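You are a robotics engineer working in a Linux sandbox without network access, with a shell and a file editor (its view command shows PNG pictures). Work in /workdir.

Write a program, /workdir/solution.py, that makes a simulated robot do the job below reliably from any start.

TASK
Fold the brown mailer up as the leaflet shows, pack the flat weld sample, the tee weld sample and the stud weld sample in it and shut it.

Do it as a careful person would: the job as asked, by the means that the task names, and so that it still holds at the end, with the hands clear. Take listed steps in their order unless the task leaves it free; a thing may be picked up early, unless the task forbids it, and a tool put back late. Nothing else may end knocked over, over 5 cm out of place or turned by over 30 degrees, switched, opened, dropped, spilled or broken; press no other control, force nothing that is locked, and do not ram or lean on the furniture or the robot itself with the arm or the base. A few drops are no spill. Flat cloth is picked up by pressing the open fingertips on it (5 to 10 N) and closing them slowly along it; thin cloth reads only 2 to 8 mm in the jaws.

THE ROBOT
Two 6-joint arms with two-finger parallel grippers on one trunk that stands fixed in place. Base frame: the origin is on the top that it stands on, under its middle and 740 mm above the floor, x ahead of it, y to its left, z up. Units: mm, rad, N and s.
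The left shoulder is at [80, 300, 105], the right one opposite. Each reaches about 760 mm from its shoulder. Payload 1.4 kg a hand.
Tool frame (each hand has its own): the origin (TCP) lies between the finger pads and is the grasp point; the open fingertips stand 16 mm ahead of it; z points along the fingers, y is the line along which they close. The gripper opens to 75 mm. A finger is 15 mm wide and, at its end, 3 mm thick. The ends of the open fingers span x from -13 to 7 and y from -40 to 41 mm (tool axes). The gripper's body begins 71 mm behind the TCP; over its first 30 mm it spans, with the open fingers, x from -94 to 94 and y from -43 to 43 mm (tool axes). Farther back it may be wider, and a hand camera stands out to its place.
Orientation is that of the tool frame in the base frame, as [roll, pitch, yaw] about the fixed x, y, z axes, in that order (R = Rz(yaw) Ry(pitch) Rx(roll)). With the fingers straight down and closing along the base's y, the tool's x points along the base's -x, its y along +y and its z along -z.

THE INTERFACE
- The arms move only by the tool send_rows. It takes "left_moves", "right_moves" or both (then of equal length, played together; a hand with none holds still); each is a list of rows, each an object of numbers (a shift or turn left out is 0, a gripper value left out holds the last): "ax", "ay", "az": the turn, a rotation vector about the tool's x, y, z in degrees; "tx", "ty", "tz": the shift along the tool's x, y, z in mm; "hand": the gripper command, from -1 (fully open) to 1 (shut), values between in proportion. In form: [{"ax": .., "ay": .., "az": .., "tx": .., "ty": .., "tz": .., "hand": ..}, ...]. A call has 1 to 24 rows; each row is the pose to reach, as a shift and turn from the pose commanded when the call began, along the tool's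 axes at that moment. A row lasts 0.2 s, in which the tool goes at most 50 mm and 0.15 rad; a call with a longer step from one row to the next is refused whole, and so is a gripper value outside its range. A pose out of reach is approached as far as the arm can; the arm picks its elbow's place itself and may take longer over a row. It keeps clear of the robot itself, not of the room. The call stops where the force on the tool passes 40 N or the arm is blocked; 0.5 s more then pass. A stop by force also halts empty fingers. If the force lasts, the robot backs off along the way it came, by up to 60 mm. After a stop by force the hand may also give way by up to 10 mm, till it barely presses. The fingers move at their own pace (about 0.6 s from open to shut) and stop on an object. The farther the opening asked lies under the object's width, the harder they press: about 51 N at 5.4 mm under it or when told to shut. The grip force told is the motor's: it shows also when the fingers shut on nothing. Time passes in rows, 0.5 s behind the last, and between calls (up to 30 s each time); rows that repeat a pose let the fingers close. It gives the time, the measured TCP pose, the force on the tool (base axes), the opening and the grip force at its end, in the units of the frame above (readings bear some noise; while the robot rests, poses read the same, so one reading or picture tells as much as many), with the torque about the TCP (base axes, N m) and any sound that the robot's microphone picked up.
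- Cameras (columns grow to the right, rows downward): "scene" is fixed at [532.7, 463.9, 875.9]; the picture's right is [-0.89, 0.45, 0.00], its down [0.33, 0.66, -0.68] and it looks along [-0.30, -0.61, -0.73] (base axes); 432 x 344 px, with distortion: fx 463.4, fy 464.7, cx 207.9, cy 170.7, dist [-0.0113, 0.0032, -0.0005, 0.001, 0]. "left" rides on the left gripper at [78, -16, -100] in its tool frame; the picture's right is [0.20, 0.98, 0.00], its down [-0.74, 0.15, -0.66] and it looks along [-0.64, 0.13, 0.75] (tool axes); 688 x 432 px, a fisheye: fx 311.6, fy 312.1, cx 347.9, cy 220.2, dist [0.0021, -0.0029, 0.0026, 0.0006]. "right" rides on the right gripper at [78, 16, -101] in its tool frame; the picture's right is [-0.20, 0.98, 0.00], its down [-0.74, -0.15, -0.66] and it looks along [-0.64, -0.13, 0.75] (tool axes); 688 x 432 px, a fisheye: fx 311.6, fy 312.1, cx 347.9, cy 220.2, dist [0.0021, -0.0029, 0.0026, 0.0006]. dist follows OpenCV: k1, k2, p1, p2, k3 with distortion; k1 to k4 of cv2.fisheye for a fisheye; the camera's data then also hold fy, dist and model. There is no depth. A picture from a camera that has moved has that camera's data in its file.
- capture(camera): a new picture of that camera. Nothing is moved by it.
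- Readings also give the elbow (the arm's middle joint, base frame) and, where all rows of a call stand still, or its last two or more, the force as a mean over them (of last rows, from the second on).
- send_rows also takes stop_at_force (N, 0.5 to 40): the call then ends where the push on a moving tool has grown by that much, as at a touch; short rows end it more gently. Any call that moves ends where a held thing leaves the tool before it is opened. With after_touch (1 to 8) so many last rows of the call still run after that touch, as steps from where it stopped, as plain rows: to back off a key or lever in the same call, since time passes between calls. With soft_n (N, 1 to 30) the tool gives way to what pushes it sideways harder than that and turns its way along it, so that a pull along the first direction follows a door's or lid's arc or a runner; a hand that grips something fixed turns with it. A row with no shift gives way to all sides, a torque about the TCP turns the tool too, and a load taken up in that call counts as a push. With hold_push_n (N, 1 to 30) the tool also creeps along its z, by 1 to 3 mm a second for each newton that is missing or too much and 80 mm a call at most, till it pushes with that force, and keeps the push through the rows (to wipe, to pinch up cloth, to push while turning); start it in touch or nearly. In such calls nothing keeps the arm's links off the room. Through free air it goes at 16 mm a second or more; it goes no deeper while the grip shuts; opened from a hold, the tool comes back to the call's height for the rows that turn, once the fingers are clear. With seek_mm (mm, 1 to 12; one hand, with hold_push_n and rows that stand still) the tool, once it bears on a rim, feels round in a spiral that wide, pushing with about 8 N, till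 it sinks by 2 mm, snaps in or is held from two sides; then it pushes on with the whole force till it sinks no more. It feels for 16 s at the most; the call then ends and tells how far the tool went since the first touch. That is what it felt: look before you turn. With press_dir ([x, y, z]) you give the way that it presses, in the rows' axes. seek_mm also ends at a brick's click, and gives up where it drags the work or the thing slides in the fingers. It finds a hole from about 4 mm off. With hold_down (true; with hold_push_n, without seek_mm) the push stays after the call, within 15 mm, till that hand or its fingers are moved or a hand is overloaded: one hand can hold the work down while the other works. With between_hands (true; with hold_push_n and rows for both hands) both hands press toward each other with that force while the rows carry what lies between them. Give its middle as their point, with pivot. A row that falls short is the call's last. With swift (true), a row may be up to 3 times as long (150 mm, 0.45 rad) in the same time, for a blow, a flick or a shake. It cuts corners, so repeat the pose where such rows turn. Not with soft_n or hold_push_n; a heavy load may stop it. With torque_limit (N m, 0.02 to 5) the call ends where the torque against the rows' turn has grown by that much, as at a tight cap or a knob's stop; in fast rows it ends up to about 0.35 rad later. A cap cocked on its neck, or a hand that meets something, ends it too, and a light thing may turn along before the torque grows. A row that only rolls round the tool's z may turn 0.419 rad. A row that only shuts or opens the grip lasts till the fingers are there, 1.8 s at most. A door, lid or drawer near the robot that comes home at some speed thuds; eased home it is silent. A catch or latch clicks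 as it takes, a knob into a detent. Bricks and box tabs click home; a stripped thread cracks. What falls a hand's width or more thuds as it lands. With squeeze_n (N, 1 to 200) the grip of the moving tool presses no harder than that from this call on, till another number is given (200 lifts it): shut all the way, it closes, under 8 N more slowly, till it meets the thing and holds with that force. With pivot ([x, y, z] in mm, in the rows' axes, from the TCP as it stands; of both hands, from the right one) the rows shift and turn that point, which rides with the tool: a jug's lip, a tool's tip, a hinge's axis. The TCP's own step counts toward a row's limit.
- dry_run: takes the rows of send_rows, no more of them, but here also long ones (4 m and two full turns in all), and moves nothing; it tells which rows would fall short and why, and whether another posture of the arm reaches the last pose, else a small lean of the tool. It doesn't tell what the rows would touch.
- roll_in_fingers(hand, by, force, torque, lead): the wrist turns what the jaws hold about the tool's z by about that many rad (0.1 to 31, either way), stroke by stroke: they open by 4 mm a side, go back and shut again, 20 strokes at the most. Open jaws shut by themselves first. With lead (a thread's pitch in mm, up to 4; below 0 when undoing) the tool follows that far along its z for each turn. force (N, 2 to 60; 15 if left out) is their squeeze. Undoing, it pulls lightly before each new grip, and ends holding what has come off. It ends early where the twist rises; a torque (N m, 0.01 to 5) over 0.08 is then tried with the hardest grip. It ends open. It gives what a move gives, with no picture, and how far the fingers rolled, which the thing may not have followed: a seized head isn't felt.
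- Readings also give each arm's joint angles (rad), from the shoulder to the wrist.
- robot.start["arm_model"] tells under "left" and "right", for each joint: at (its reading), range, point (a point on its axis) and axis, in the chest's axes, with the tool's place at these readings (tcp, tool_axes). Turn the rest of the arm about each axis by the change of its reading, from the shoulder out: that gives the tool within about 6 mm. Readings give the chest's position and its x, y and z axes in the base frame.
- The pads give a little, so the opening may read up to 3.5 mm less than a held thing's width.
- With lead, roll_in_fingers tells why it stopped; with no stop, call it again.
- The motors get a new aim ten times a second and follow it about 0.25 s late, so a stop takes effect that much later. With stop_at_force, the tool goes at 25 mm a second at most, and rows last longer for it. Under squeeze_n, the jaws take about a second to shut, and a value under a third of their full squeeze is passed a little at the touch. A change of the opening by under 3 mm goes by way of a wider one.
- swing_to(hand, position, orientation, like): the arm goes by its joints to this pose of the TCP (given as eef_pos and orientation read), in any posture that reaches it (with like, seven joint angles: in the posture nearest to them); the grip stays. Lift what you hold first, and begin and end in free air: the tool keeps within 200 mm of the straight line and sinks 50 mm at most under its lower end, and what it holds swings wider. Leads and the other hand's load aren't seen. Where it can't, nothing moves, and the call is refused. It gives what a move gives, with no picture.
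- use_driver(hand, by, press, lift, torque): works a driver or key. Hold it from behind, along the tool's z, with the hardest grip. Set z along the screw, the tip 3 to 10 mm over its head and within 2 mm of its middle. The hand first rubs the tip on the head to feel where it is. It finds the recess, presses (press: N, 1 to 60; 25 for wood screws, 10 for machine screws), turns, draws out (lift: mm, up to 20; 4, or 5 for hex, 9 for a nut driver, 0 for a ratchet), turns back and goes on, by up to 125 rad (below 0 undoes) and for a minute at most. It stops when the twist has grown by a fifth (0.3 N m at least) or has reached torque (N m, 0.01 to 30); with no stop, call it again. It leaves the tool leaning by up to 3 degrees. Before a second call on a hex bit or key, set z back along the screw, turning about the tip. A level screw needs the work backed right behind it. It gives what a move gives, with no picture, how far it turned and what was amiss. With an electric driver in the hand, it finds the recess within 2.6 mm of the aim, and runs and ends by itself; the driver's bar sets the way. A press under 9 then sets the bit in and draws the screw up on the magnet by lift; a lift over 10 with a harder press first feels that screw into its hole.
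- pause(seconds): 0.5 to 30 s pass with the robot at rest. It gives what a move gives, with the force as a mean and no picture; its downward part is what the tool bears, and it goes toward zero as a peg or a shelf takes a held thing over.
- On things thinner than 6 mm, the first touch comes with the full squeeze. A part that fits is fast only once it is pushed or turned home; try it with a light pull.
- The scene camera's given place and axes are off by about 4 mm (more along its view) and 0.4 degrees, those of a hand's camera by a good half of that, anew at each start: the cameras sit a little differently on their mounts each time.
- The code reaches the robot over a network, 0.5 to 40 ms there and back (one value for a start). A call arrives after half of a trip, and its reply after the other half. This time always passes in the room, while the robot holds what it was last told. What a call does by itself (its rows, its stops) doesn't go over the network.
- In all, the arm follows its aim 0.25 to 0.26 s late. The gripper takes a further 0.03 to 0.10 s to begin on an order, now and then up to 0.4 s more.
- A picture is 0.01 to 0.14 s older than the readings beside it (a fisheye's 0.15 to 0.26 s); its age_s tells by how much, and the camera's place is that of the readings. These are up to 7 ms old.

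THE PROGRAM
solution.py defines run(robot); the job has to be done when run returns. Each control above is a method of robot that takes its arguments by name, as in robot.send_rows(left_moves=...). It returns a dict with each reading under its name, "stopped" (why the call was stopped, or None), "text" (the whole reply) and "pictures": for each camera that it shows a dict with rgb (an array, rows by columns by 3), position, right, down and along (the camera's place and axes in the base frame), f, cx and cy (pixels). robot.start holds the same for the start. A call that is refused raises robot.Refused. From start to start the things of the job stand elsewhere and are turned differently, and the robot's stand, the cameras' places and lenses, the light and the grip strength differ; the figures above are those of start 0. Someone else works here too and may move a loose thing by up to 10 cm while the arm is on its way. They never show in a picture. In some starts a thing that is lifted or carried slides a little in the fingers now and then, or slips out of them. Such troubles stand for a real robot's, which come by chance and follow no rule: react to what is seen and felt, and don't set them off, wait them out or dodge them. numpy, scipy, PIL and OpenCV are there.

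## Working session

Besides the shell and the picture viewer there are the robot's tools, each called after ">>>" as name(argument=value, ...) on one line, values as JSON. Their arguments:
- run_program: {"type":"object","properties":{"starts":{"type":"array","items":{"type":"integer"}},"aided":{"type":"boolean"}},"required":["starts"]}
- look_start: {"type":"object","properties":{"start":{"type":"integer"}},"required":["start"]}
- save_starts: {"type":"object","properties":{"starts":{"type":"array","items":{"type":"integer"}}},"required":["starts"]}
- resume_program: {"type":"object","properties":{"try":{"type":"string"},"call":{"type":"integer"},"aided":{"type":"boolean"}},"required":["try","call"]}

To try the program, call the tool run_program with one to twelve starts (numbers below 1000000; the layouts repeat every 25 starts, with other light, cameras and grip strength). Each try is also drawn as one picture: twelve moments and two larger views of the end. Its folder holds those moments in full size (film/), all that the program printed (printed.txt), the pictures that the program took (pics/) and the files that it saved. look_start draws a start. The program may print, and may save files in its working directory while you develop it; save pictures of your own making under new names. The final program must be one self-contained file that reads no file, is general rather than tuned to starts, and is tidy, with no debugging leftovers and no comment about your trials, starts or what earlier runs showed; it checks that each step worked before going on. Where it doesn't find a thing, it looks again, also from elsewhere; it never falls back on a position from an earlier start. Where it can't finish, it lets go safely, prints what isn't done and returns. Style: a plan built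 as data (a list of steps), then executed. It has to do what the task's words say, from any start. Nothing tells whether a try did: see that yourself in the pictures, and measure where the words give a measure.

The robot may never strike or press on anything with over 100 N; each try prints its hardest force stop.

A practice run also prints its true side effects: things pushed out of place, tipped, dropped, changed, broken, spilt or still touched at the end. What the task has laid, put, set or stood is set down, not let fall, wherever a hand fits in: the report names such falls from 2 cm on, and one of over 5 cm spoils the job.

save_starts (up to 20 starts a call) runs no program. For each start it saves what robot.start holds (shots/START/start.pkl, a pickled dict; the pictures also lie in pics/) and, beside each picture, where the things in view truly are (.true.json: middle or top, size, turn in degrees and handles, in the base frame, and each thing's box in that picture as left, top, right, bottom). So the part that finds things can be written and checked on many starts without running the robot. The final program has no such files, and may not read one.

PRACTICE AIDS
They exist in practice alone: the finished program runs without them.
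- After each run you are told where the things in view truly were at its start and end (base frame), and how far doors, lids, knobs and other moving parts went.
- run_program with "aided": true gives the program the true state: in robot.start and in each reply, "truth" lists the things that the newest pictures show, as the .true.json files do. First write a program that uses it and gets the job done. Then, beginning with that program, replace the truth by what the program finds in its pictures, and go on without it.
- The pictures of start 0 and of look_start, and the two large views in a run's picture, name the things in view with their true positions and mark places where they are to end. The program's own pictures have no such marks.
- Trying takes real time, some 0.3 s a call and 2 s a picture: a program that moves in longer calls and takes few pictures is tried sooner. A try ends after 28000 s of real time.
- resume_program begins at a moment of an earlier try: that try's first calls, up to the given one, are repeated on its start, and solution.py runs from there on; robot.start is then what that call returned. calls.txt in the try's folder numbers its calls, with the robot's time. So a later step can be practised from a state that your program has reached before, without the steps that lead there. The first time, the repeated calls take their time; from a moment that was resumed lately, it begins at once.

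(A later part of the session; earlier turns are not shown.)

```bash
cd /workdir; tail -5 /tmp/f3.txt; cat /tmp/e1.py; wc -l src/*.py
```

```text
# route l 28 rows margin 1, 0.5s
593 21 fold the second wing t=1076 pics=71 {'gap': 34, 'pole': 101, 'table': 66, 'short': 0}
# route r 27 rows margin 1, 0.5s
628 22 shut the lid t=1169 pics=76 {'gap': 90, 'pole': 87, 'table': 60, 'short': 0}
633 23 take the hands away t=1175 pics=76 {'gap': 289, 'pole': 169, 'table': 121, 'short': 0}
def run(robot):
    job=begin(robot)
    if not plan(job):
        with suppress(Exception): job.stand_clear()
    98 src/a_geom.py
    92 src/b_box.py
   153 src/c_arm.py
   226 src/d_rig.py
    71 src/e_view.py
   105 src/e_z_samples.py
   477 src/f_eyes.py
   602 src/g_job.py
   188 src/h_pack.py
   119 src/i_shut.py
    56 src/y_plan.py
  2187 total
```

```bash
cd /workdir; cat src/c_arm.py src/h_pack.py
```

```text
# ---------------------------------------------------------------- the arms
# All hand poses are those of the point between the fingertips, with the tool's axes.

JOINTS = [0, 1, 3, 4, 5, 6]
FINGERTIP = shift(1.5, 0, 16)
HALF_TURN = turn(UP, 180)
STRAIGHT_ELBOW = 0.45
STIFFNESS = np.array([300, 450, 450, 11, 12, 11.0])  # N m / rad, of the joints' servos
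FLEX = np.array([0, 0.5, 0, 10, 10, 10]) / 1000  # rad / N m, unseen by the motors
POLE = np.array([(0, 0, 20, 50), (0, 0, 60, 40)] + [(0, 0, z, 20) for z in range(100, 600, 30)], float)
FOOT = (62, 300), (42, 106)  # middle and half size of the plate that an arm stands on


def hand_spheres(width, side):
    """The hand as spheres (x, y, z, radius) in the tool frame."""
    spheres = [(-80, 0, -102, 15), (10, 4 * side, -118, 8), (35, 8 * side, -113, 8), (58, 12 * side, -108, 8),
               (81, 16 * side, -103, 16)]
    spheres += [(-44, 0, z, 31) for z in (-110, -140, -172)] + [(x, 0, -76, 18) for x in (-5, -42, -78)]
    for sign in (-1, 1):
        spheres += [(x, sign * max(32, width / 2 + 20), -74, 17) for x in (-5, -42, -78)]
        spheres += [(x, sign * (width / 2 + r - 2), z, r) for x, z, r in (
            (4, 13, 3), (-2, 13, 3), (3, 5, 4), (-7, 5, 4), (2, -7, 6), (-15, -7, 6), (0, -24, 9), (-26, -24, 9),
            (-3, -45, 13), (-28, -45, 13), (-50, -50, 11))]
    return np.array(spheres, float)


def clearance(a, b):
    return (np.linalg.norm(a[:, None, :3] - b[None, :, :3], axis=2) - a[:, None, 3] - b[None, :, 3]).min()


def off_feet(spheres):
    """How far spheres keep from the plates that the arms stand on."""
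    beside = np.abs(np.c_[spheres[:, 0], np.abs(spheres[:, 1])] - FOOT[0]) - FOOT[1]
    return (np.linalg.norm(np.c_[beside, spheres[:, 2] - 10].clip(0), axis=1) - spheres[:, 3]).min()


class Arm:
    """One arm's kinematics, with the errors of its joints and its footing that the pictures have shown."""

    def __init__(self, start, name):
        model, chest = start["arm_model"][name], np.array(start["chest position"])
        self.name, self.side = name, 1 if name == "right" else -1
        self.home = np.array(model["at"])[JOINTS]
        self.range = np.array(model["range"])[JOINTS]
        self.range[2, 0] = STRAIGHT_ELBOW
        self.points = np.array(model["point"])[JOINTS] + chest
        self.axes = np.array([unit(axis) for axis in np.array(model["axis"])[JOINTS]])
        u, _, v = np.linalg.svd(np.array(model["tool_axes"]).T)
        self.tool = rigid(u @ v, np.array(model["tcp"]) + chest)
        self.foot = self.points[0] * (1, 1, 0)
        self.offsets, self.footing = np.zeros(6), np.eye(4)
        self.trim, self.load = np.zeros(6), POLE[:0]
        self.joints = self.home
        self.read(start)
        self.commanded, self.goal = self.tcp, self.tip()

    def read(self, reply):
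        name = self.name
        self.tcp = rigid(Rotation.from_euler("xyz", reply[name + "_orientation"]).as_matrix(),
                         reply[name + "_eef_pos"])
        self.joints = self.solve(self.tcp, np.array(reply[name + "_joint angles"])[JOINTS])[0]
        self.width = reply[name + "_width"]
        self.gripping = self.width > 1 and reply[name + "_finger_force"] > 3
        self.force = np.array(reply[name + "_contact_force"])

    def chain(self, q):
        """The tool frame, and each joint's point and axis."""
        matrix, offset, points, axes = np.eye(3), np.zeros(3), [], []
        for point, axis, angle in zip(self.points, self.axes, q - self.home):
            points.append(matrix @ point + offset)
            axes.append(matrix @ axis)
            matrix = matrix @ rotation(axis * angle)
            offset = points[-1] - matrix @ point
        return rigid(matrix, offset) @ self.tool, np.array(points), np.array(axes)

    def solve(self, tcp, q, slack=0.4, stiff=200):
        """Joint angles near q, and up to some slack past their ends, for a tool frame; and the error left."""
        low, high = self.range[:, 0] - slack, self.range[:, 1] + slack
        low[2] = self.range[2, 0]
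        for _ in range(60):
            now, points, axes = self.chain(q)
            error = np.r_[tcp[:3, 3] - now[:3, 3], stiff * turn_of(tcp[:3, :3] @ now[:3, :3].T)]
            jacobian = np.vstack([np.cross(axes, now[:3, 3] - points).T, stiff * axes.T])
            free = np.ones(6, bool)
            for _ in range(2):
                step = (jacobian * free).T @ np.linalg.solve(jacobian * free @ jacobian.T + 9 * np.eye(6), error)
                free &= ~((q <= low) & (step < 0) | (q >= high) & (step > 0))
            if np.abs(step).max() < 1e-4:
                break
            q = np.clip(q + step * min(1, 0.4 / np.abs(step).max()), low, high)
        return q, error

    def within(self, q):
        return np.clip(q, self.range[:, 0] + 0.012, self.range[:, 1] - 0.012)

    def sag(self, q):
        """How far the links' weight bends the joints beyond their readings."""
        tcp, points, axes = self.chain(q)
        masses = ((1.3, points[1:3].mean(0), 2), (1.0, points[2:4].mean(0), 3), (0.45, points[3:5].mean(0), 4),
                  (0.4, points[5], 5), (0.8, apply(tcp, (-35, 0, -80)), 6))
        torque = np.zeros(6)
        for mass, middle, n in masses:
            torque[:n] -= 9.81e-3 * mass * np.cross(axes[:n], middle - points[:n])[:, 2]
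        return FLEX * torque

    def tip(self, q=None):
        """Where the fingertips truly are at these readings."""
        q = self.joints if q is None else q
        return self.footing @ self.chain(q + self.offsets + self.sag(q))[0] @ FINGERTIP

    def readings_for(self, tip):
        """The readings at which the fingertips are at a pose, and the room left to the joints' ends."""
        tcp, q = inverse(self.footing) @ tip @ inverse(FINGERTIP), self.home.copy()
        away = tcp[:3, 3] - 200 * tcp[:3, 2] - self.points[0]
        q[0] = self.axes[0, 2] * np.arctan2(away[1], away[0])
        now, _, axes = self.chain(q)
        q[5] = np.clip(turn_of(tcp[:3, :3] @ now[:3, :3].T) @ axes[5], -2, 2)
        q, error = self.solve(tcp, q)
        q = q - self.offsets - self.sag(q)
        return q, min(*(q - self.range[:, 0]), *(self.range[:, 1] - q), 0.5 - np.linalg.norm(error) / 2)

    def nearest(self, tip, q):
        """Readings near q for a pose, the hand leaning where a joint is at its end; and how far they miss it."""
        bend = self.offsets + self.sag(q)
        true = copy(self)
        true.home, true.tool = self.home - bend, self.tool @ FINGERTIP
        q, error = true.solve(inverse(self.footing) @ tip, self.within(q), -0.012, 15)
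        return q, np.linalg.norm(error[:3])

    def aside(self, degrees):
        """A pose in the air, with the arm swung outward by an angle."""
        out = apply(turn(UP, -degrees * self.side), AHEAD)
        return pose(self.foot + 270 * out + 140 * UP, 0.2 * out - UP, -out)

    def lean_for(self, q, point, force):
        """How far the command has to lead the joints for the hand to push with a force at a point."""
        _, points, axes = self.chain(q)
        return np.cross(axes, point - points) @ force / 1000 / STIFFNESS

    def spheres(self, q=None, width=None):
        """The whole arm as spheres."""
        tcp, points, axes = self.chain((self.joints if q is None else q) + self.offsets)
        tcp, points = self.footing @ tcp, apply(self.footing, points)
        hand = np.vstack([self.load, hand_spheres(self.width if width is None else width, self.side)])
        motor = axes[4] * np.sign((points[4] - points[5]) @ axes[4])
        wrist = points[4] - motor * ((points[4] - points[5]) @ motor)
        links = [(*(wrist + 55 * motor), 34), (*(wrist + 82 * motor), 34), (*points[3], 46),
                 (*((points[3] + wrist + 50 * motor) / 2), 36), (*points[2], 48)]
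        links += [(*(points[2] + (points[3] - points[2]) * part), 38) for part in (0.2, 0.4, 0.6, 0.8)]
        links += [(*(points[1] + (points[2] - points[1]) * part), 36) for part in (0.8, 0.6, 0.4, 0.2)]
        links += [(*points[1], 48), (*points[0][:2], 40, 45)]
        return np.vstack([np.c_[apply(tcp, hand[:, :3]), hand[:, 3]], links])

    def find_sample(self, name):
        """Where a sample lies on the table, within reach. Looks around for it if that isn't known."""
        eyes = self.eyes
        lookouts = chain(self.look_near(self.last_seen[name]) if name in self.last_seen else [], self.look_around())
        while True:
            place = eyes.sample(name)
            if place is None:
                hand = next(lookouts, None)
                if not hand:
                    raise Trouble("the %s sample isn't to be seen" % name)
                eyes.glance(hand)
                eyes.note_table()
            elif any(self.best_grasp(hand, name)[0] < HOPELESS for hand in HANDS):
                return place
            else:
                eyes.sightings[name] = [seen for seen in eyes.sightings[name] if distance(seen[1], place) > 30]

    def best_grasp(self, hand, name):
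        """How awkward a sample is for a hand, and the values of the least awkward grasp."""
        arm, place, (across, _, spots) = self.rig.arms[hand], self.eyes.sample(name), SAMPLES[name]
        best = np.inf, None
        for along, lean, roll, half in product(spots, (0, 12, 25, 38), (0, 8, -8, 16, -16, 28, -28), (0, 180)):
            values = lean, roll, half, along
            cost = lean + 1.2 * abs(roll) + min(roll ** 2 / 12, 30) + abs(along - spots[0])
            if cost - 2 < min(best[0], HOPELESS) and (hand, name, values) not in self.barred:
                tip = planar(*place) @ grasp(name, *values)
                room = self.rig.room(hand, [tip, tip @ shift(z=-50)], (), across + 34)
                cost += 4 * max(0, 14 - room) - 0.02 * min(room, 60)
                cost += 2 * max(0, 50 - clearance(arm.spheres(arm.readings_for(tip)[0]), POLE[3:]))
                best = min(best, (cost, values))
        return best[0] + 0.1 * max(0, distance(place, arm.foot) - 420), best[1]

    def sight(self, hand, name, place):
        """Takes a close look at a sample. Gives its place, or None, and how far that is from the given one."""
        self.eyes.glance(hand)
        fit, seen = self.eyes.samples_in(self.eyes.plan(place, 220, 5)).get(name, (0, None))
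        return (seen, max(distance(seen, place), abs(wrap(seen[2] - place[2], 180)))) if fit > 0.5 else (None, np.inf)

    def pick(self, hand, name):
        """Grips a sample from above and lifts it. Gives the fingertips' pose in the sample's frame."""
        rig, arm, (across, weight, _), doubted = self.rig, self.rig.arms[hand], SAMPLES[name], False
        for _ in range(5):
            place = self.last_seen[name] = self.find_sample(name)
            cost, values = self.best_grasp(hand, name)
            if cost > min(HOPELESS, self.best_grasp(other(hand), name)[0] + 60):
                raise Trouble("the %s hand has no room at the %s sample" % (hand, name))
            tip = planar(*place) @ grasp(name, *values)
            rig.make_way(hand, [tip])
            rig.travel(hand, tip @ shift(z=-70), 70)
            seen, off = self.sight(hand, name, place)
            self.eyes.sightings[name] = [] if seen is None else [(1, seen)]
            if off < 20:
                lean, roll, half, along = values
                if abs(wrap(seen[2] - place[2])) > 90:
                    half, along = half + 180, along if name == "tee" else -along
                tip = self.picked_at = planar(*seen) @ grasp(name, lean, roll, half, along)
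                rig.move(hand, [tip @ shift(z=-28)], across + 34, rest=1)
                rig.settle(hand)
                if doubted or self.sight(hand, name, seen)[1] < 9:
                    break
                doubted = True
        else:
            raise Trouble("the %s sample isn't where it was seen" % name)
        if rig.move(hand, [tip], mm=12, rest=1) and apart(arm.tip(), tip)[0] > 8:
            self.barred.add((hand, name, values))
            raise Trouble("the %s hand was stopped over the %s sample" % (hand, name))
        rig.grip(hand, 0)
        self.check_grip(hand, name)
        arm.load = np.array([(x, 0, 11, 16) for x in (-40, -16, 8, 32)], float)
        rig.move(hand, [shift(z=20) @ tip], push=weight * UP, mm=10)
        return grasp(name, lean, roll * (name == "stud" and abs(roll) > 10), half, along)

    def check_grip(self, hand, name):
        arm = self.rig.arms[hand]
        if abs(arm.width - SAMPLES[name][0] + 1) > 3.5:
            arm.load = POLE[:0]
            raise Trouble("the %s sample isn't in the %s hand" % (name, hand))

    def set_down(self, hand, name, goal):
        """Lowers the sample in a hand till the fingertips are at a pose, and lets go of it."""
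        rig, (across, weight, _) = self.rig, SAMPLES[name]
        self.check_grip(hand, name)
        rig.settle(hand)
        rig.move(hand, [shift(z=10) @ goal], push=weight * UP, mm=14, rest=1)
        rig.settle(hand)
        self.check_grip(hand, name)
        rig.move(hand, [goal], mm=3, rest=2)
        rig.arms[hand].load = POLE[:0]
        rig.grip(hand, across + 8)
        rig.move(hand, [goal @ shift(z=-25), goal @ shift(z=-85)], mm=14)

    def in_the_way(self, points):
        """Which points of the table the hands or the flat blank will pass over while it is folded."""
        taken = np.linalg.norm(points[..., :2] - FOR_FLAPS[:2], axis=-1) < 250
        for place in path(self.mailer.place, FOR_FLAPS) + path(FOR_FLAPS, FOR_FIRST_SIDE):
            flat = apply(inverse(place), points)[..., :2]
            for hull in HULLS.values():
                taken |= (flat @ hull[:, :2].T + hull[:, 2]).max(-1) < 32
        return taken

    def free_spot(self, hand, name, hold):
        """A place on bare table and out of the way where a hand can set a sample down; or None."""
        rig, eyes, (x, y, _) = self.rig, self.eyes, self.rig.arms[hand].foot
        spots = np.array([(x + reach * cosd(bearing), y + reach * sind(bearing), bearing + yaw)
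                          for reach in range(170, 380, 15) for bearing in range(-90, 91, 5) for yaw in (0, 90)])
        points = np.array([footprint(name, spot) for spot in spots])
        room = eyes.free(points).min(1)
        for known in (footprint(k, eyes.sample(k)) for k in SAMPLES if k != name and eyes.sample(k) is not None):
            room = np.minimum(room, np.linalg.norm(points[:, :, None] - known, axis=3).min((1, 2)) - 22)
        cost = (0.02 * np.linalg.norm(spots[:, :2] - eyes.sample(name)[:2], axis=1) - np.minimum(room, 26)
                + 0.04 * np.abs(np.hypot(spots[:, 0] - x, spots[:, 1] - y) - 270)
                - 0.06 * np.linalg.norm(spots[:, :2] - FOR_FLAPS[:2], axis=1).clip(0, 400))
        usable = (room > 12) & ~self.in_the_way(points).any(1)
        for spot in spots[usable][np.argsort(cost[usable])[:40]]:
            rooms = [min(rig.room(hand, [planar(*spot) @ turn(UP, half) @ tip], (), 60)
                         for tip in (hold, pose(hold[:3, 3], -UP, hold[:3, 0]))) for half in (0, 180)]
            if max(rooms) > 15:
                return (*spot[:2], spot[2] + 180 * np.argmax(rooms))
        return None

    def set_aside(self, name):
        """Moves a sample to a place where it is out of the way and easy to take."""
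        rig, eyes, lookouts = self.rig, self.eyes, self.look_around()
        grasps = sorted((*self.best_grasp(hand, name), hand) for hand in HANDS)
        while True:
            spots = [(hand, self.free_spot(hand, name, grasp(name, values[0], 0, *values[2:])))
                     for cost, values, hand in grasps if cost < min(HOPELESS, grasps[0][0] + 45)]
            hand, spot = next(((hand, spot) for hand, spot in spots if spot), (None, None))
            if spot:
                break
            hand = next(lookouts, None)
            if not hand:
                raise Trouble("there is no free place for the %s sample" % name)
            eyes.glance(hand)
            eyes.note_table()
        hold = self.pick(hand, name)
        spot = self.free_spot(hand, name, hold) or spot
        rig.make_way(hand, [planar(*spot) @ hold])
        rig.travel(hand, shift(z=40) @ planar(*spot) @ hold, over=48, push=SAMPLES[name][1] * UP)
        self.set_down(hand, name, planar(*spot) @ hold)
        eyes.sightings[name] = [(1, spot)]
        eyes.disturb(2, 1)

    def clear_away(self, name):
        """Sets a sample aside if it lies where the mailer is to be folded, or where it is awkward to take."""
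        if (self.in_the_way(footprint(name, self.find_sample(name))).any()
                or min(self.best_grasp(hand, name)[0] for hand in HANDS) > 10):
            self.set_aside(name)

    def lies_inside(self, name):
        """Looks into the mailer from both ends for a sample that is no longer on the table."""
        for hand, arm in self.rig.arms.items():
            above = pose((0, -15, 95), -UP, arm.side * AHEAD)
            self.rig.make_way(hand, [self.mailer.frame @ above])
            self.approach(hand, lambda: self.mailer.frame @ above, 60, over=100)
            place = self.eyes.sample_inside(name)
            if place is not None:
                self.eyes.packed[name] = place
                return True
        return False

    def pack(self, name, x, y, roll):
        """Lays a sample on the mailer's floor, x toward the hand that brought the tee or brings this one."""
        rig, eyes = self.rig, self.eyes
        self.drag(FOR_PACKING, 18)
        if eyes.sample(name) is None and self.lies_inside(name):
            return
        self.find_sample(name)
        if min(self.best_grasp(hand, name)[0] for hand in HANDS) > 24:
            self.set_aside(name)
        hand = min(HANDS, key=lambda hand: self.best_grasp(hand, name)[0])
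        side = rig.arms[hand].side
        x *= np.sign(eyes.packed["tee"][0]) if "tee" in eyes.packed else side
        hold = self.pick(hand, name)
        hold = turn(UP, 180 * (hold[0, 0] * side < 0)) @ hold

        def goal():
            return self.mailer.frame @ shift(x, y - 15, CARD) @ turn(AHEAD, roll) @ shift(y=15) @ hold

        rig.make_way(hand, [goal()])
        self.approach(hand, lambda: goal() @ shift(z=-85), over=100, push=SAMPLES[name][1] * UP)
        self.set_down(hand, name, goal())
        eyes.sightings[name] = []
        self.see(hand)
        if eyes.sample_inside(name) is None:
            print("The %s sample was set down in the mailer, but the picture doesn't show it clearly." % name)
        eyes.packed[name] = (x, y, 0) if eyes.sample_inside(name) is None else eyes.sample_inside(name)
```

```bash
cd /workdir; cat src/d_rig.py; cat src/y_plan.py
```

```text
# ---------------------------------------------------------------- moving

ROW_MM, ROW_DEGREES = 42, 7.5
GIVE = 0.12  # mm / N, of the links and pads
NO_PUSH = np.zeros(3)
OVER = 90  # mm, the height at which the fingertips pass over the work


def other(hand):
    return HANDS[hand == "left"]


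class Rig:
    """Moves the fingertips to poses in the base frame."""

    def __init__(self, robot):
        self.robot = robot
        self.arms = {hand: Arm(robot.start, hand) for hand in HANDS}
        self.push = dict.fromkeys(HANDS, NO_PUSH)
        self.came_by = dict.fromkeys(HANDS, [])
        self.sounds = []
        self.mailer = Mailer()
        self.random = np.random.default_rng(0)

    def take(self, reply):
        for arm in self.arms.values():
            arm.read(reply)
        self.sounds += re.findall(r"\w+", str(reply.get("heard", "")))
        return reply

    def spheres(self):
        return np.vstack([POLE] + [arm.spheres() for arm in self.arms.values()])

    def send(self, hand, frames, widths=None, **options):
        """Plays tool frames, one a row, with one opening or one for each. Gives why that ended early, or None."""
        arm = self.arms[hand]
        rows = []
        for before, frame, width in zip([arm.commanded] + frames, frames, np.broadcast_to(widths, len(frames))):
            mm, degrees = apart(before, frame)
            n = int(max(mm / 48, degrees / 8.3)) + 1
            rows += [(between(before, frame, (i + 1) / n), width) for i in range(n)]
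        for first in range(0, len(rows), 24):
            moves = []
            for frame, width in rows[first:first + 24]:
                step = inverse(arm.commanded) @ frame
                values = np.r_[step[:3, 3], np.degrees(turn_of(step[:3, :3]))]
                moves.append(dict(zip(("tx", "ty", "tz", "ax", "ay", "az"), values.tolist())))
                if width is not None:
                    moves[-1]["hand"] = float(1 - np.clip(width, 0, 75) / 37.5)
            reply = self.take(self.robot.send_rows(**{hand + "_moves": moves}, **options))
            arm.commanded = frame
            stop = reply["stopped"] or next((str(value) for key, value in reply.items() if "reach" in key), None)
            if reply["stopped"]:
                self.resume(other(hand))
            if stop and "left the tool" in stop and not len(arm.load):
                arm.commanded = arm.tcp
                done = first + int(re.search(r"row (\d+)", stop).group(1)) - 1
                return self.send(hand, *map(list, zip(*rows[done:])), **options)
            if stop:
                arm.commanded, arm.goal, arm.trim, self.push[hand] = arm.tcp, arm.tip(), np.zeros(6), NO_PUSH
                return stop
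        return None

    def resume(self, hand):
        """A stop also ends the other hand's push, so that is taken up again."""
        arm, push = self.arms[hand], self.push[hand]
        arm.commanded, self.push[hand] = arm.tcp, NO_PUSH
        if push.any():
            self.move(hand, [arm.goal], push=push)

    def command(self, hand, tip, push, near):
        """The joint command for the fingertips to be at a pose and push with a force."""
        arm = self.arms[hand]
        q, miss = arm.nearest(shift(*(GIVE * push)) @ tip, near)
        if miss > 15:
            raise Trouble("a pose is out of the %s arm's reach" % hand)
        return arm.within(q + arm.trim + arm.lean_for(q, tip[:3, 3], push))

    def move(self, hand, tips, widths=None, push=NO_PUSH, mm=30, degrees=6, rest=0, **options):
        """Goes in straight lines through poses; the push is reached at the first of them."""
        arm = self.arms[hand]
        rows, q, push = [], arm.joints, np.asarray(push, float)
        for tip, width in zip(tips, np.broadcast_to(widths, len(tips))):
            distance, angle = apart(arm.goal, tip)
            n = int(max(distance / mm, angle / degrees, np.linalg.norm(push - self.push[hand]) / 7)) + 1
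            for part in np.arange(1, n + 1) / n:
                q = self.command(hand, between(arm.goal, tip, part), self.push[hand] * (1 - part) + push * part, q)
                rows.append((arm.chain(q)[0], width))
            arm.goal, self.push[hand] = tip, push
        return self.send(hand, *map(list, zip(*rows, *rows[-1:] * rest)), **options)

    def grip(self, hand, width, squeeze=200):
        """Works the jaws where the hand stands. Gives the opening."""
        arm = self.arms[hand]
        self.send(hand, [arm.commanded] * 2, width, squeeze_n=squeeze)
        return arm.width

    def settle(self, hand, mm=2):
        """Leads the command until the soft joints have the fingertips at their goal."""
        arm = self.arms[hand]
        for _ in range(3):
            error = arm.nearest(arm.goal, arm.joints)[0] - arm.joints
            if max(apart(arm.tip(), arm.tip(arm.joints + error))) < mm:
                break
            arm.trim = np.clip(arm.trim + 0.75 * error, -0.08, 0.08)
            self.move(hand, [arm.goal], push=self.push[hand], rest=1)

    def rise(self, hand, height, width=None):
        """Straight up till the fingertips have that height."""
        arm = self.arms[hand]
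        if self.push[hand].any():
            self.move(hand, [shift(z=8) @ arm.goal])
        arm.trim = np.zeros(6)
        if arm.goal[2, 3] < height - 8:
            self.move(hand, [shift(z=height - arm.goal[2, 3]) @ arm.goal], width)

    def margin(self, hand, q, width, others=POLE, touched=()):
        """The room left in a posture: to other things, the arms' roots, the table, the stand's rear and the mailer."""
        spheres = self.arms[hand].spheres(q, width)
        return min(clearance(spheres, others), clearance(spheres[:-13], spheres[-5:]) - 15, off_feet(spheres[:-13]) + 4,
                   10 + min(z - radius for _, _, z, radius in spheres[:-1] if radius > 14),
                   80 + min(x - radius + 0.35 * z for x, _, z, radius in spheres[:-2]),
                   *self.mailer.distances(spheres, touched).values())

    def route(self, hand, last, over, width):
        """Joint angles, one set a row, on a clear way to a posture that keeps the fingertips above a height."""
        arm = self.arms[hand]
        first = arm.solve(arm.commanded, arm.joints)[0]
        others = np.vstack([POLE, self.arms[other(hand)].spheres()])
        floor = min(over, arm.tip(first)[2, 3], arm.tip(last)[2, 3])

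        ends = [(q, self.margin(hand, q, width, others) - 2) for q in (first, last)]

        def margin(q):
            wanted = min(22, *(room + 30 * np.abs(q - end)[:3].max() for end, room in ends))
            return min(self.margin(hand, q, width, others), arm.tip(q)[2, 3] - floor + 35) - wanted

        def rows(a, b):
            tips = [arm.tip(q) for q in np.linspace(a, b, 5)]
            mm, degrees = 4 * np.max(list(map(apart, tips, tips[1:])), 0)
            return list(np.linspace(a, b, int(max(mm / ROW_MM, degrees / ROW_DEGREES)) + 2)[1:])

        if all(margin(q) > 0 for q in rows(first, last)):
            return rows(first, last)
        along = np.linspace(first, last, 5)
        vias = [arm.nearest(shift(*(unit(arm.tip(q)[:3, 3] * (1, 1, 0) - arm.foot) * out + up * UP))
                            @ arm.tip(q), q)[0] for q in along for out, up in ((-120, 30), (-60, 30), (0, 60), (80, 40))]
        vias += self.came_by[hand][::-2][:12]
        for enough in (0, -8, -8, -16, -16):
            scatter = self.random.normal(0, (0.25, 0.3, 0.35, 0.3, 0.3, 0.3), (100, 6))
            scattered = arm.within(np.repeat(along, 20, 0) + scatter)
            nodes = np.array([first, last] + [q for q in chain(vias, scattered) if margin(q) > enough + 3])
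            lengths = np.linalg.norm((nodes[:, None] - nodes) * (1, 1, 1, 0.5, 0.5, 0.3), axis=2) ** 1.2 + 0.1
            clear = set()
            for _ in range(150):
                before, way = dijkstra(lengths, indices=1, return_predecessors=True)[1], [0]
                while before[way[-1]] >= 0:
                    way.append(before[way[-1]])
                if way[-1] != 1:
                    break
                for a, b in zip(way, way[1:]):
                    if (a, b) not in clear and not all(margin(q) > enough for q in rows(nodes[a], nodes[b])):
                        lengths[a, b] = lengths[b, a] = 0
                        break
                    clear.add((a, b))
                else:
                    return [q for a, b in zip(way, way[1:]) for q in rows(nodes[a], nodes[b])]
        raise Trouble("there is no clear way for the %s hand" % hand)

    def travel(self, hand, tip, width=None, over=OVER, push=NO_PUSH):
        """Goes by the joints to a pose, with the fingertips kept above the work on the way."""
        arm = self.arms[hand]
        for extra in (0, 30, 60):
            self.rise(hand, over + extra)
            arm.trim, self.push[hand] = np.zeros(6), NO_PUSH
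            last = arm.nearest(shift(z=max(0, over - tip[2, 3])) @ tip, arm.readings_for(tip)[0])[0]
            way = self.came_by[hand] = self.route(hand, last, over + extra, max(arm.width, width or 0))
            arm.goal = arm.tip(last)
            stop = self.send(hand, [arm.chain(q)[0] for q in way], width, squeeze_n=200)
            if not stop or apart(arm.tip(), arm.tip(last))[0] < 25:
                break
        else:
            raise Trouble("the %s hand was stopped on its way: %s" % (hand, stop))
        if apart(arm.goal, tip)[0] > 1 or push.any():
            self.move(hand, [tip], push=push)

    def make_way(self, hand, tips, swept=POLE[:0]):
        """Swings the other arm aside, as far as these poses and further swept spheres need it."""
        arm, idle = self.arms[hand], self.arms[other(hand)]
        needed = [arm.within(arm.readings_for(tip)[0]) for tip in tips]
        needed += [arm.joints + (needed[0] - arm.joints) * part for part in (0.33, 0.67)]
        taken = np.vstack([arm.spheres(q, 75) for q in needed] + [swept])
        if clearance(idle.spheres()[:-5], taken) > 70 or self.push[idle.name].any():
            return
        for aside in (idle.aside(degrees) for degrees in range(5, 90, 16)):
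            if clearance(idle.spheres(idle.readings_for(aside)[0])[:-5], taken) > 80:
                break
        self.travel(idle.name, aside, over=130)

    def wait(self, seconds):
        self.take(self.robot.pause(seconds=seconds))

    def room(self, hand, tips, touched=HINGES, width=20):
        """How well an arm can take these poses: the least margin of its joints (rad / 100) and to obstacles (mm)."""
        arm, least, before = self.arms[hand], np.inf, None
        fixed = np.vstack([POLE, [(*self.arms[other(hand)].points[0][:2], z, 72) for z in (50, 110, 170)]])
        for tip in tips:
            q, room = arm.readings_for(tip)
            if room < -0.3 or before is not None and np.abs(q - before).max() > 2.6:
                return -99
            least, before = min(least, 100 * room + 4, self.margin(hand, q, width, fixed, touched)), q
        return least

    def choose(self, ways, hands=HANDS, touched=HINGES, width=20):
        """From ways, which map keys to poses, the better ones first: a hand, a key and the hand's way round."""
        tried = []
        for key, tips in ways.items():
            tried += [(self.room(hand, [tip @ flip for tip in tips], touched, width), hand, key, flip)
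                      for hand in hands for flip in (np.eye(4), HALF_TURN)]
            room, *best = max(tried, key=lambda option: option[0])
            if room > 12:
                break
        if room < -8:
            raise Trouble("neither arm has room for this step")
        return best


# ---------------------------------------------------------------- the plan

# (what is done, the creases that may be anywhere if it fails, the action, its values)
PLAN = [
    ("find the mailer", [], Job.find_mailer),
    ("aim the right hand", [], Job.survey, "right"),
    ("aim the left hand", [], Job.survey, "left"),
    ("clear the flat sample away", [], Job.clear_away, "flat"),
    ("clear the tee sample away", [], Job.clear_away, "tee"),
    ("clear the stud sample away", [], Job.clear_away, "stud"),
    ("raise the front wall", ["front"], Job.raise_flap, "front", 55),
    ("square the front wall", ["front"], Job.raise_flap, "front", 80, FOR_FLAPS),
    ("raise the first side's edge", ["inner+"], Job.raise_flap, "inner+", 32, FOR_FLAPS),
    ("raise the second side's edge", ["inner-"], Job.raise_flap, "inner-", 32, FOR_FLAPS),
    ("fold the first back ear", ["back ear+"], Job.raise_flap, "back ear+", 82, FOR_FLAPS),
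    ("fold the second back ear", ["back ear-"], Job.raise_flap, "back ear-", 82, FOR_FLAPS),
    ("fold the first front ear", ["front ear+"], Job.fold_ear, "left", "+"),
    ("fold the second front ear", ["front ear-"], Job.fold_ear, "right", "-"),
    ("fold the back wall and one side", ["back", "outer-", "top-", "inner-"], Job.fold_side, "left", "-"),
    ("fold the other side", ["outer+", "top+", "inner+"], Job.fold_side, "right", "+"),
    ("pack the flat sample", [], Job.pack, "flat", 10, 31, 20),
    ("pack the tee sample", [], Job.pack, "tee", 41, -16, 0),
    ("pack the stud sample", [], Job.pack, "stud", -22, -16, 0),
    ("fold the tuck flap", ["lid", "tuck"], Job.fold_tuck, "left", "-"),
    ("fold the first wing", ["wing-"], Job.fold_wing, "left", "-"),
    ("fold the second wing", ["wing+"], Job.fold_wing, "right", "+"),
    ("shut the lid", [], Job.shut, "right", "+"),
    ("take the hands away", [], Job.stand_clear),
]
ATTEMPTS = 4


def carry_out(job, what, loose, action, *values):
    """Does a step, if need be several times. Gives whether it worked."""
    for attempt in range(ATTEMPTS):
        try:
            if attempt:
                job.recover(loose)
            action(job, *values)
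            return True
        except (Trouble, job.rig.robot.Refused) as trouble:
            print("Trying to %s: %s." % (what, trouble))
    return False


def run(robot):
    job = Job(robot)
    for index, step in enumerate(PLAN):
        if not carry_out(job, *step):
            with suppress(Trouble, robot.Refused):
                job.stand_clear()
            print("Not done: " + "; ".join(step[0] for step in PLAN[index:]) + ".")
            return
    print("The mailer is folded, packed and shut.")
```

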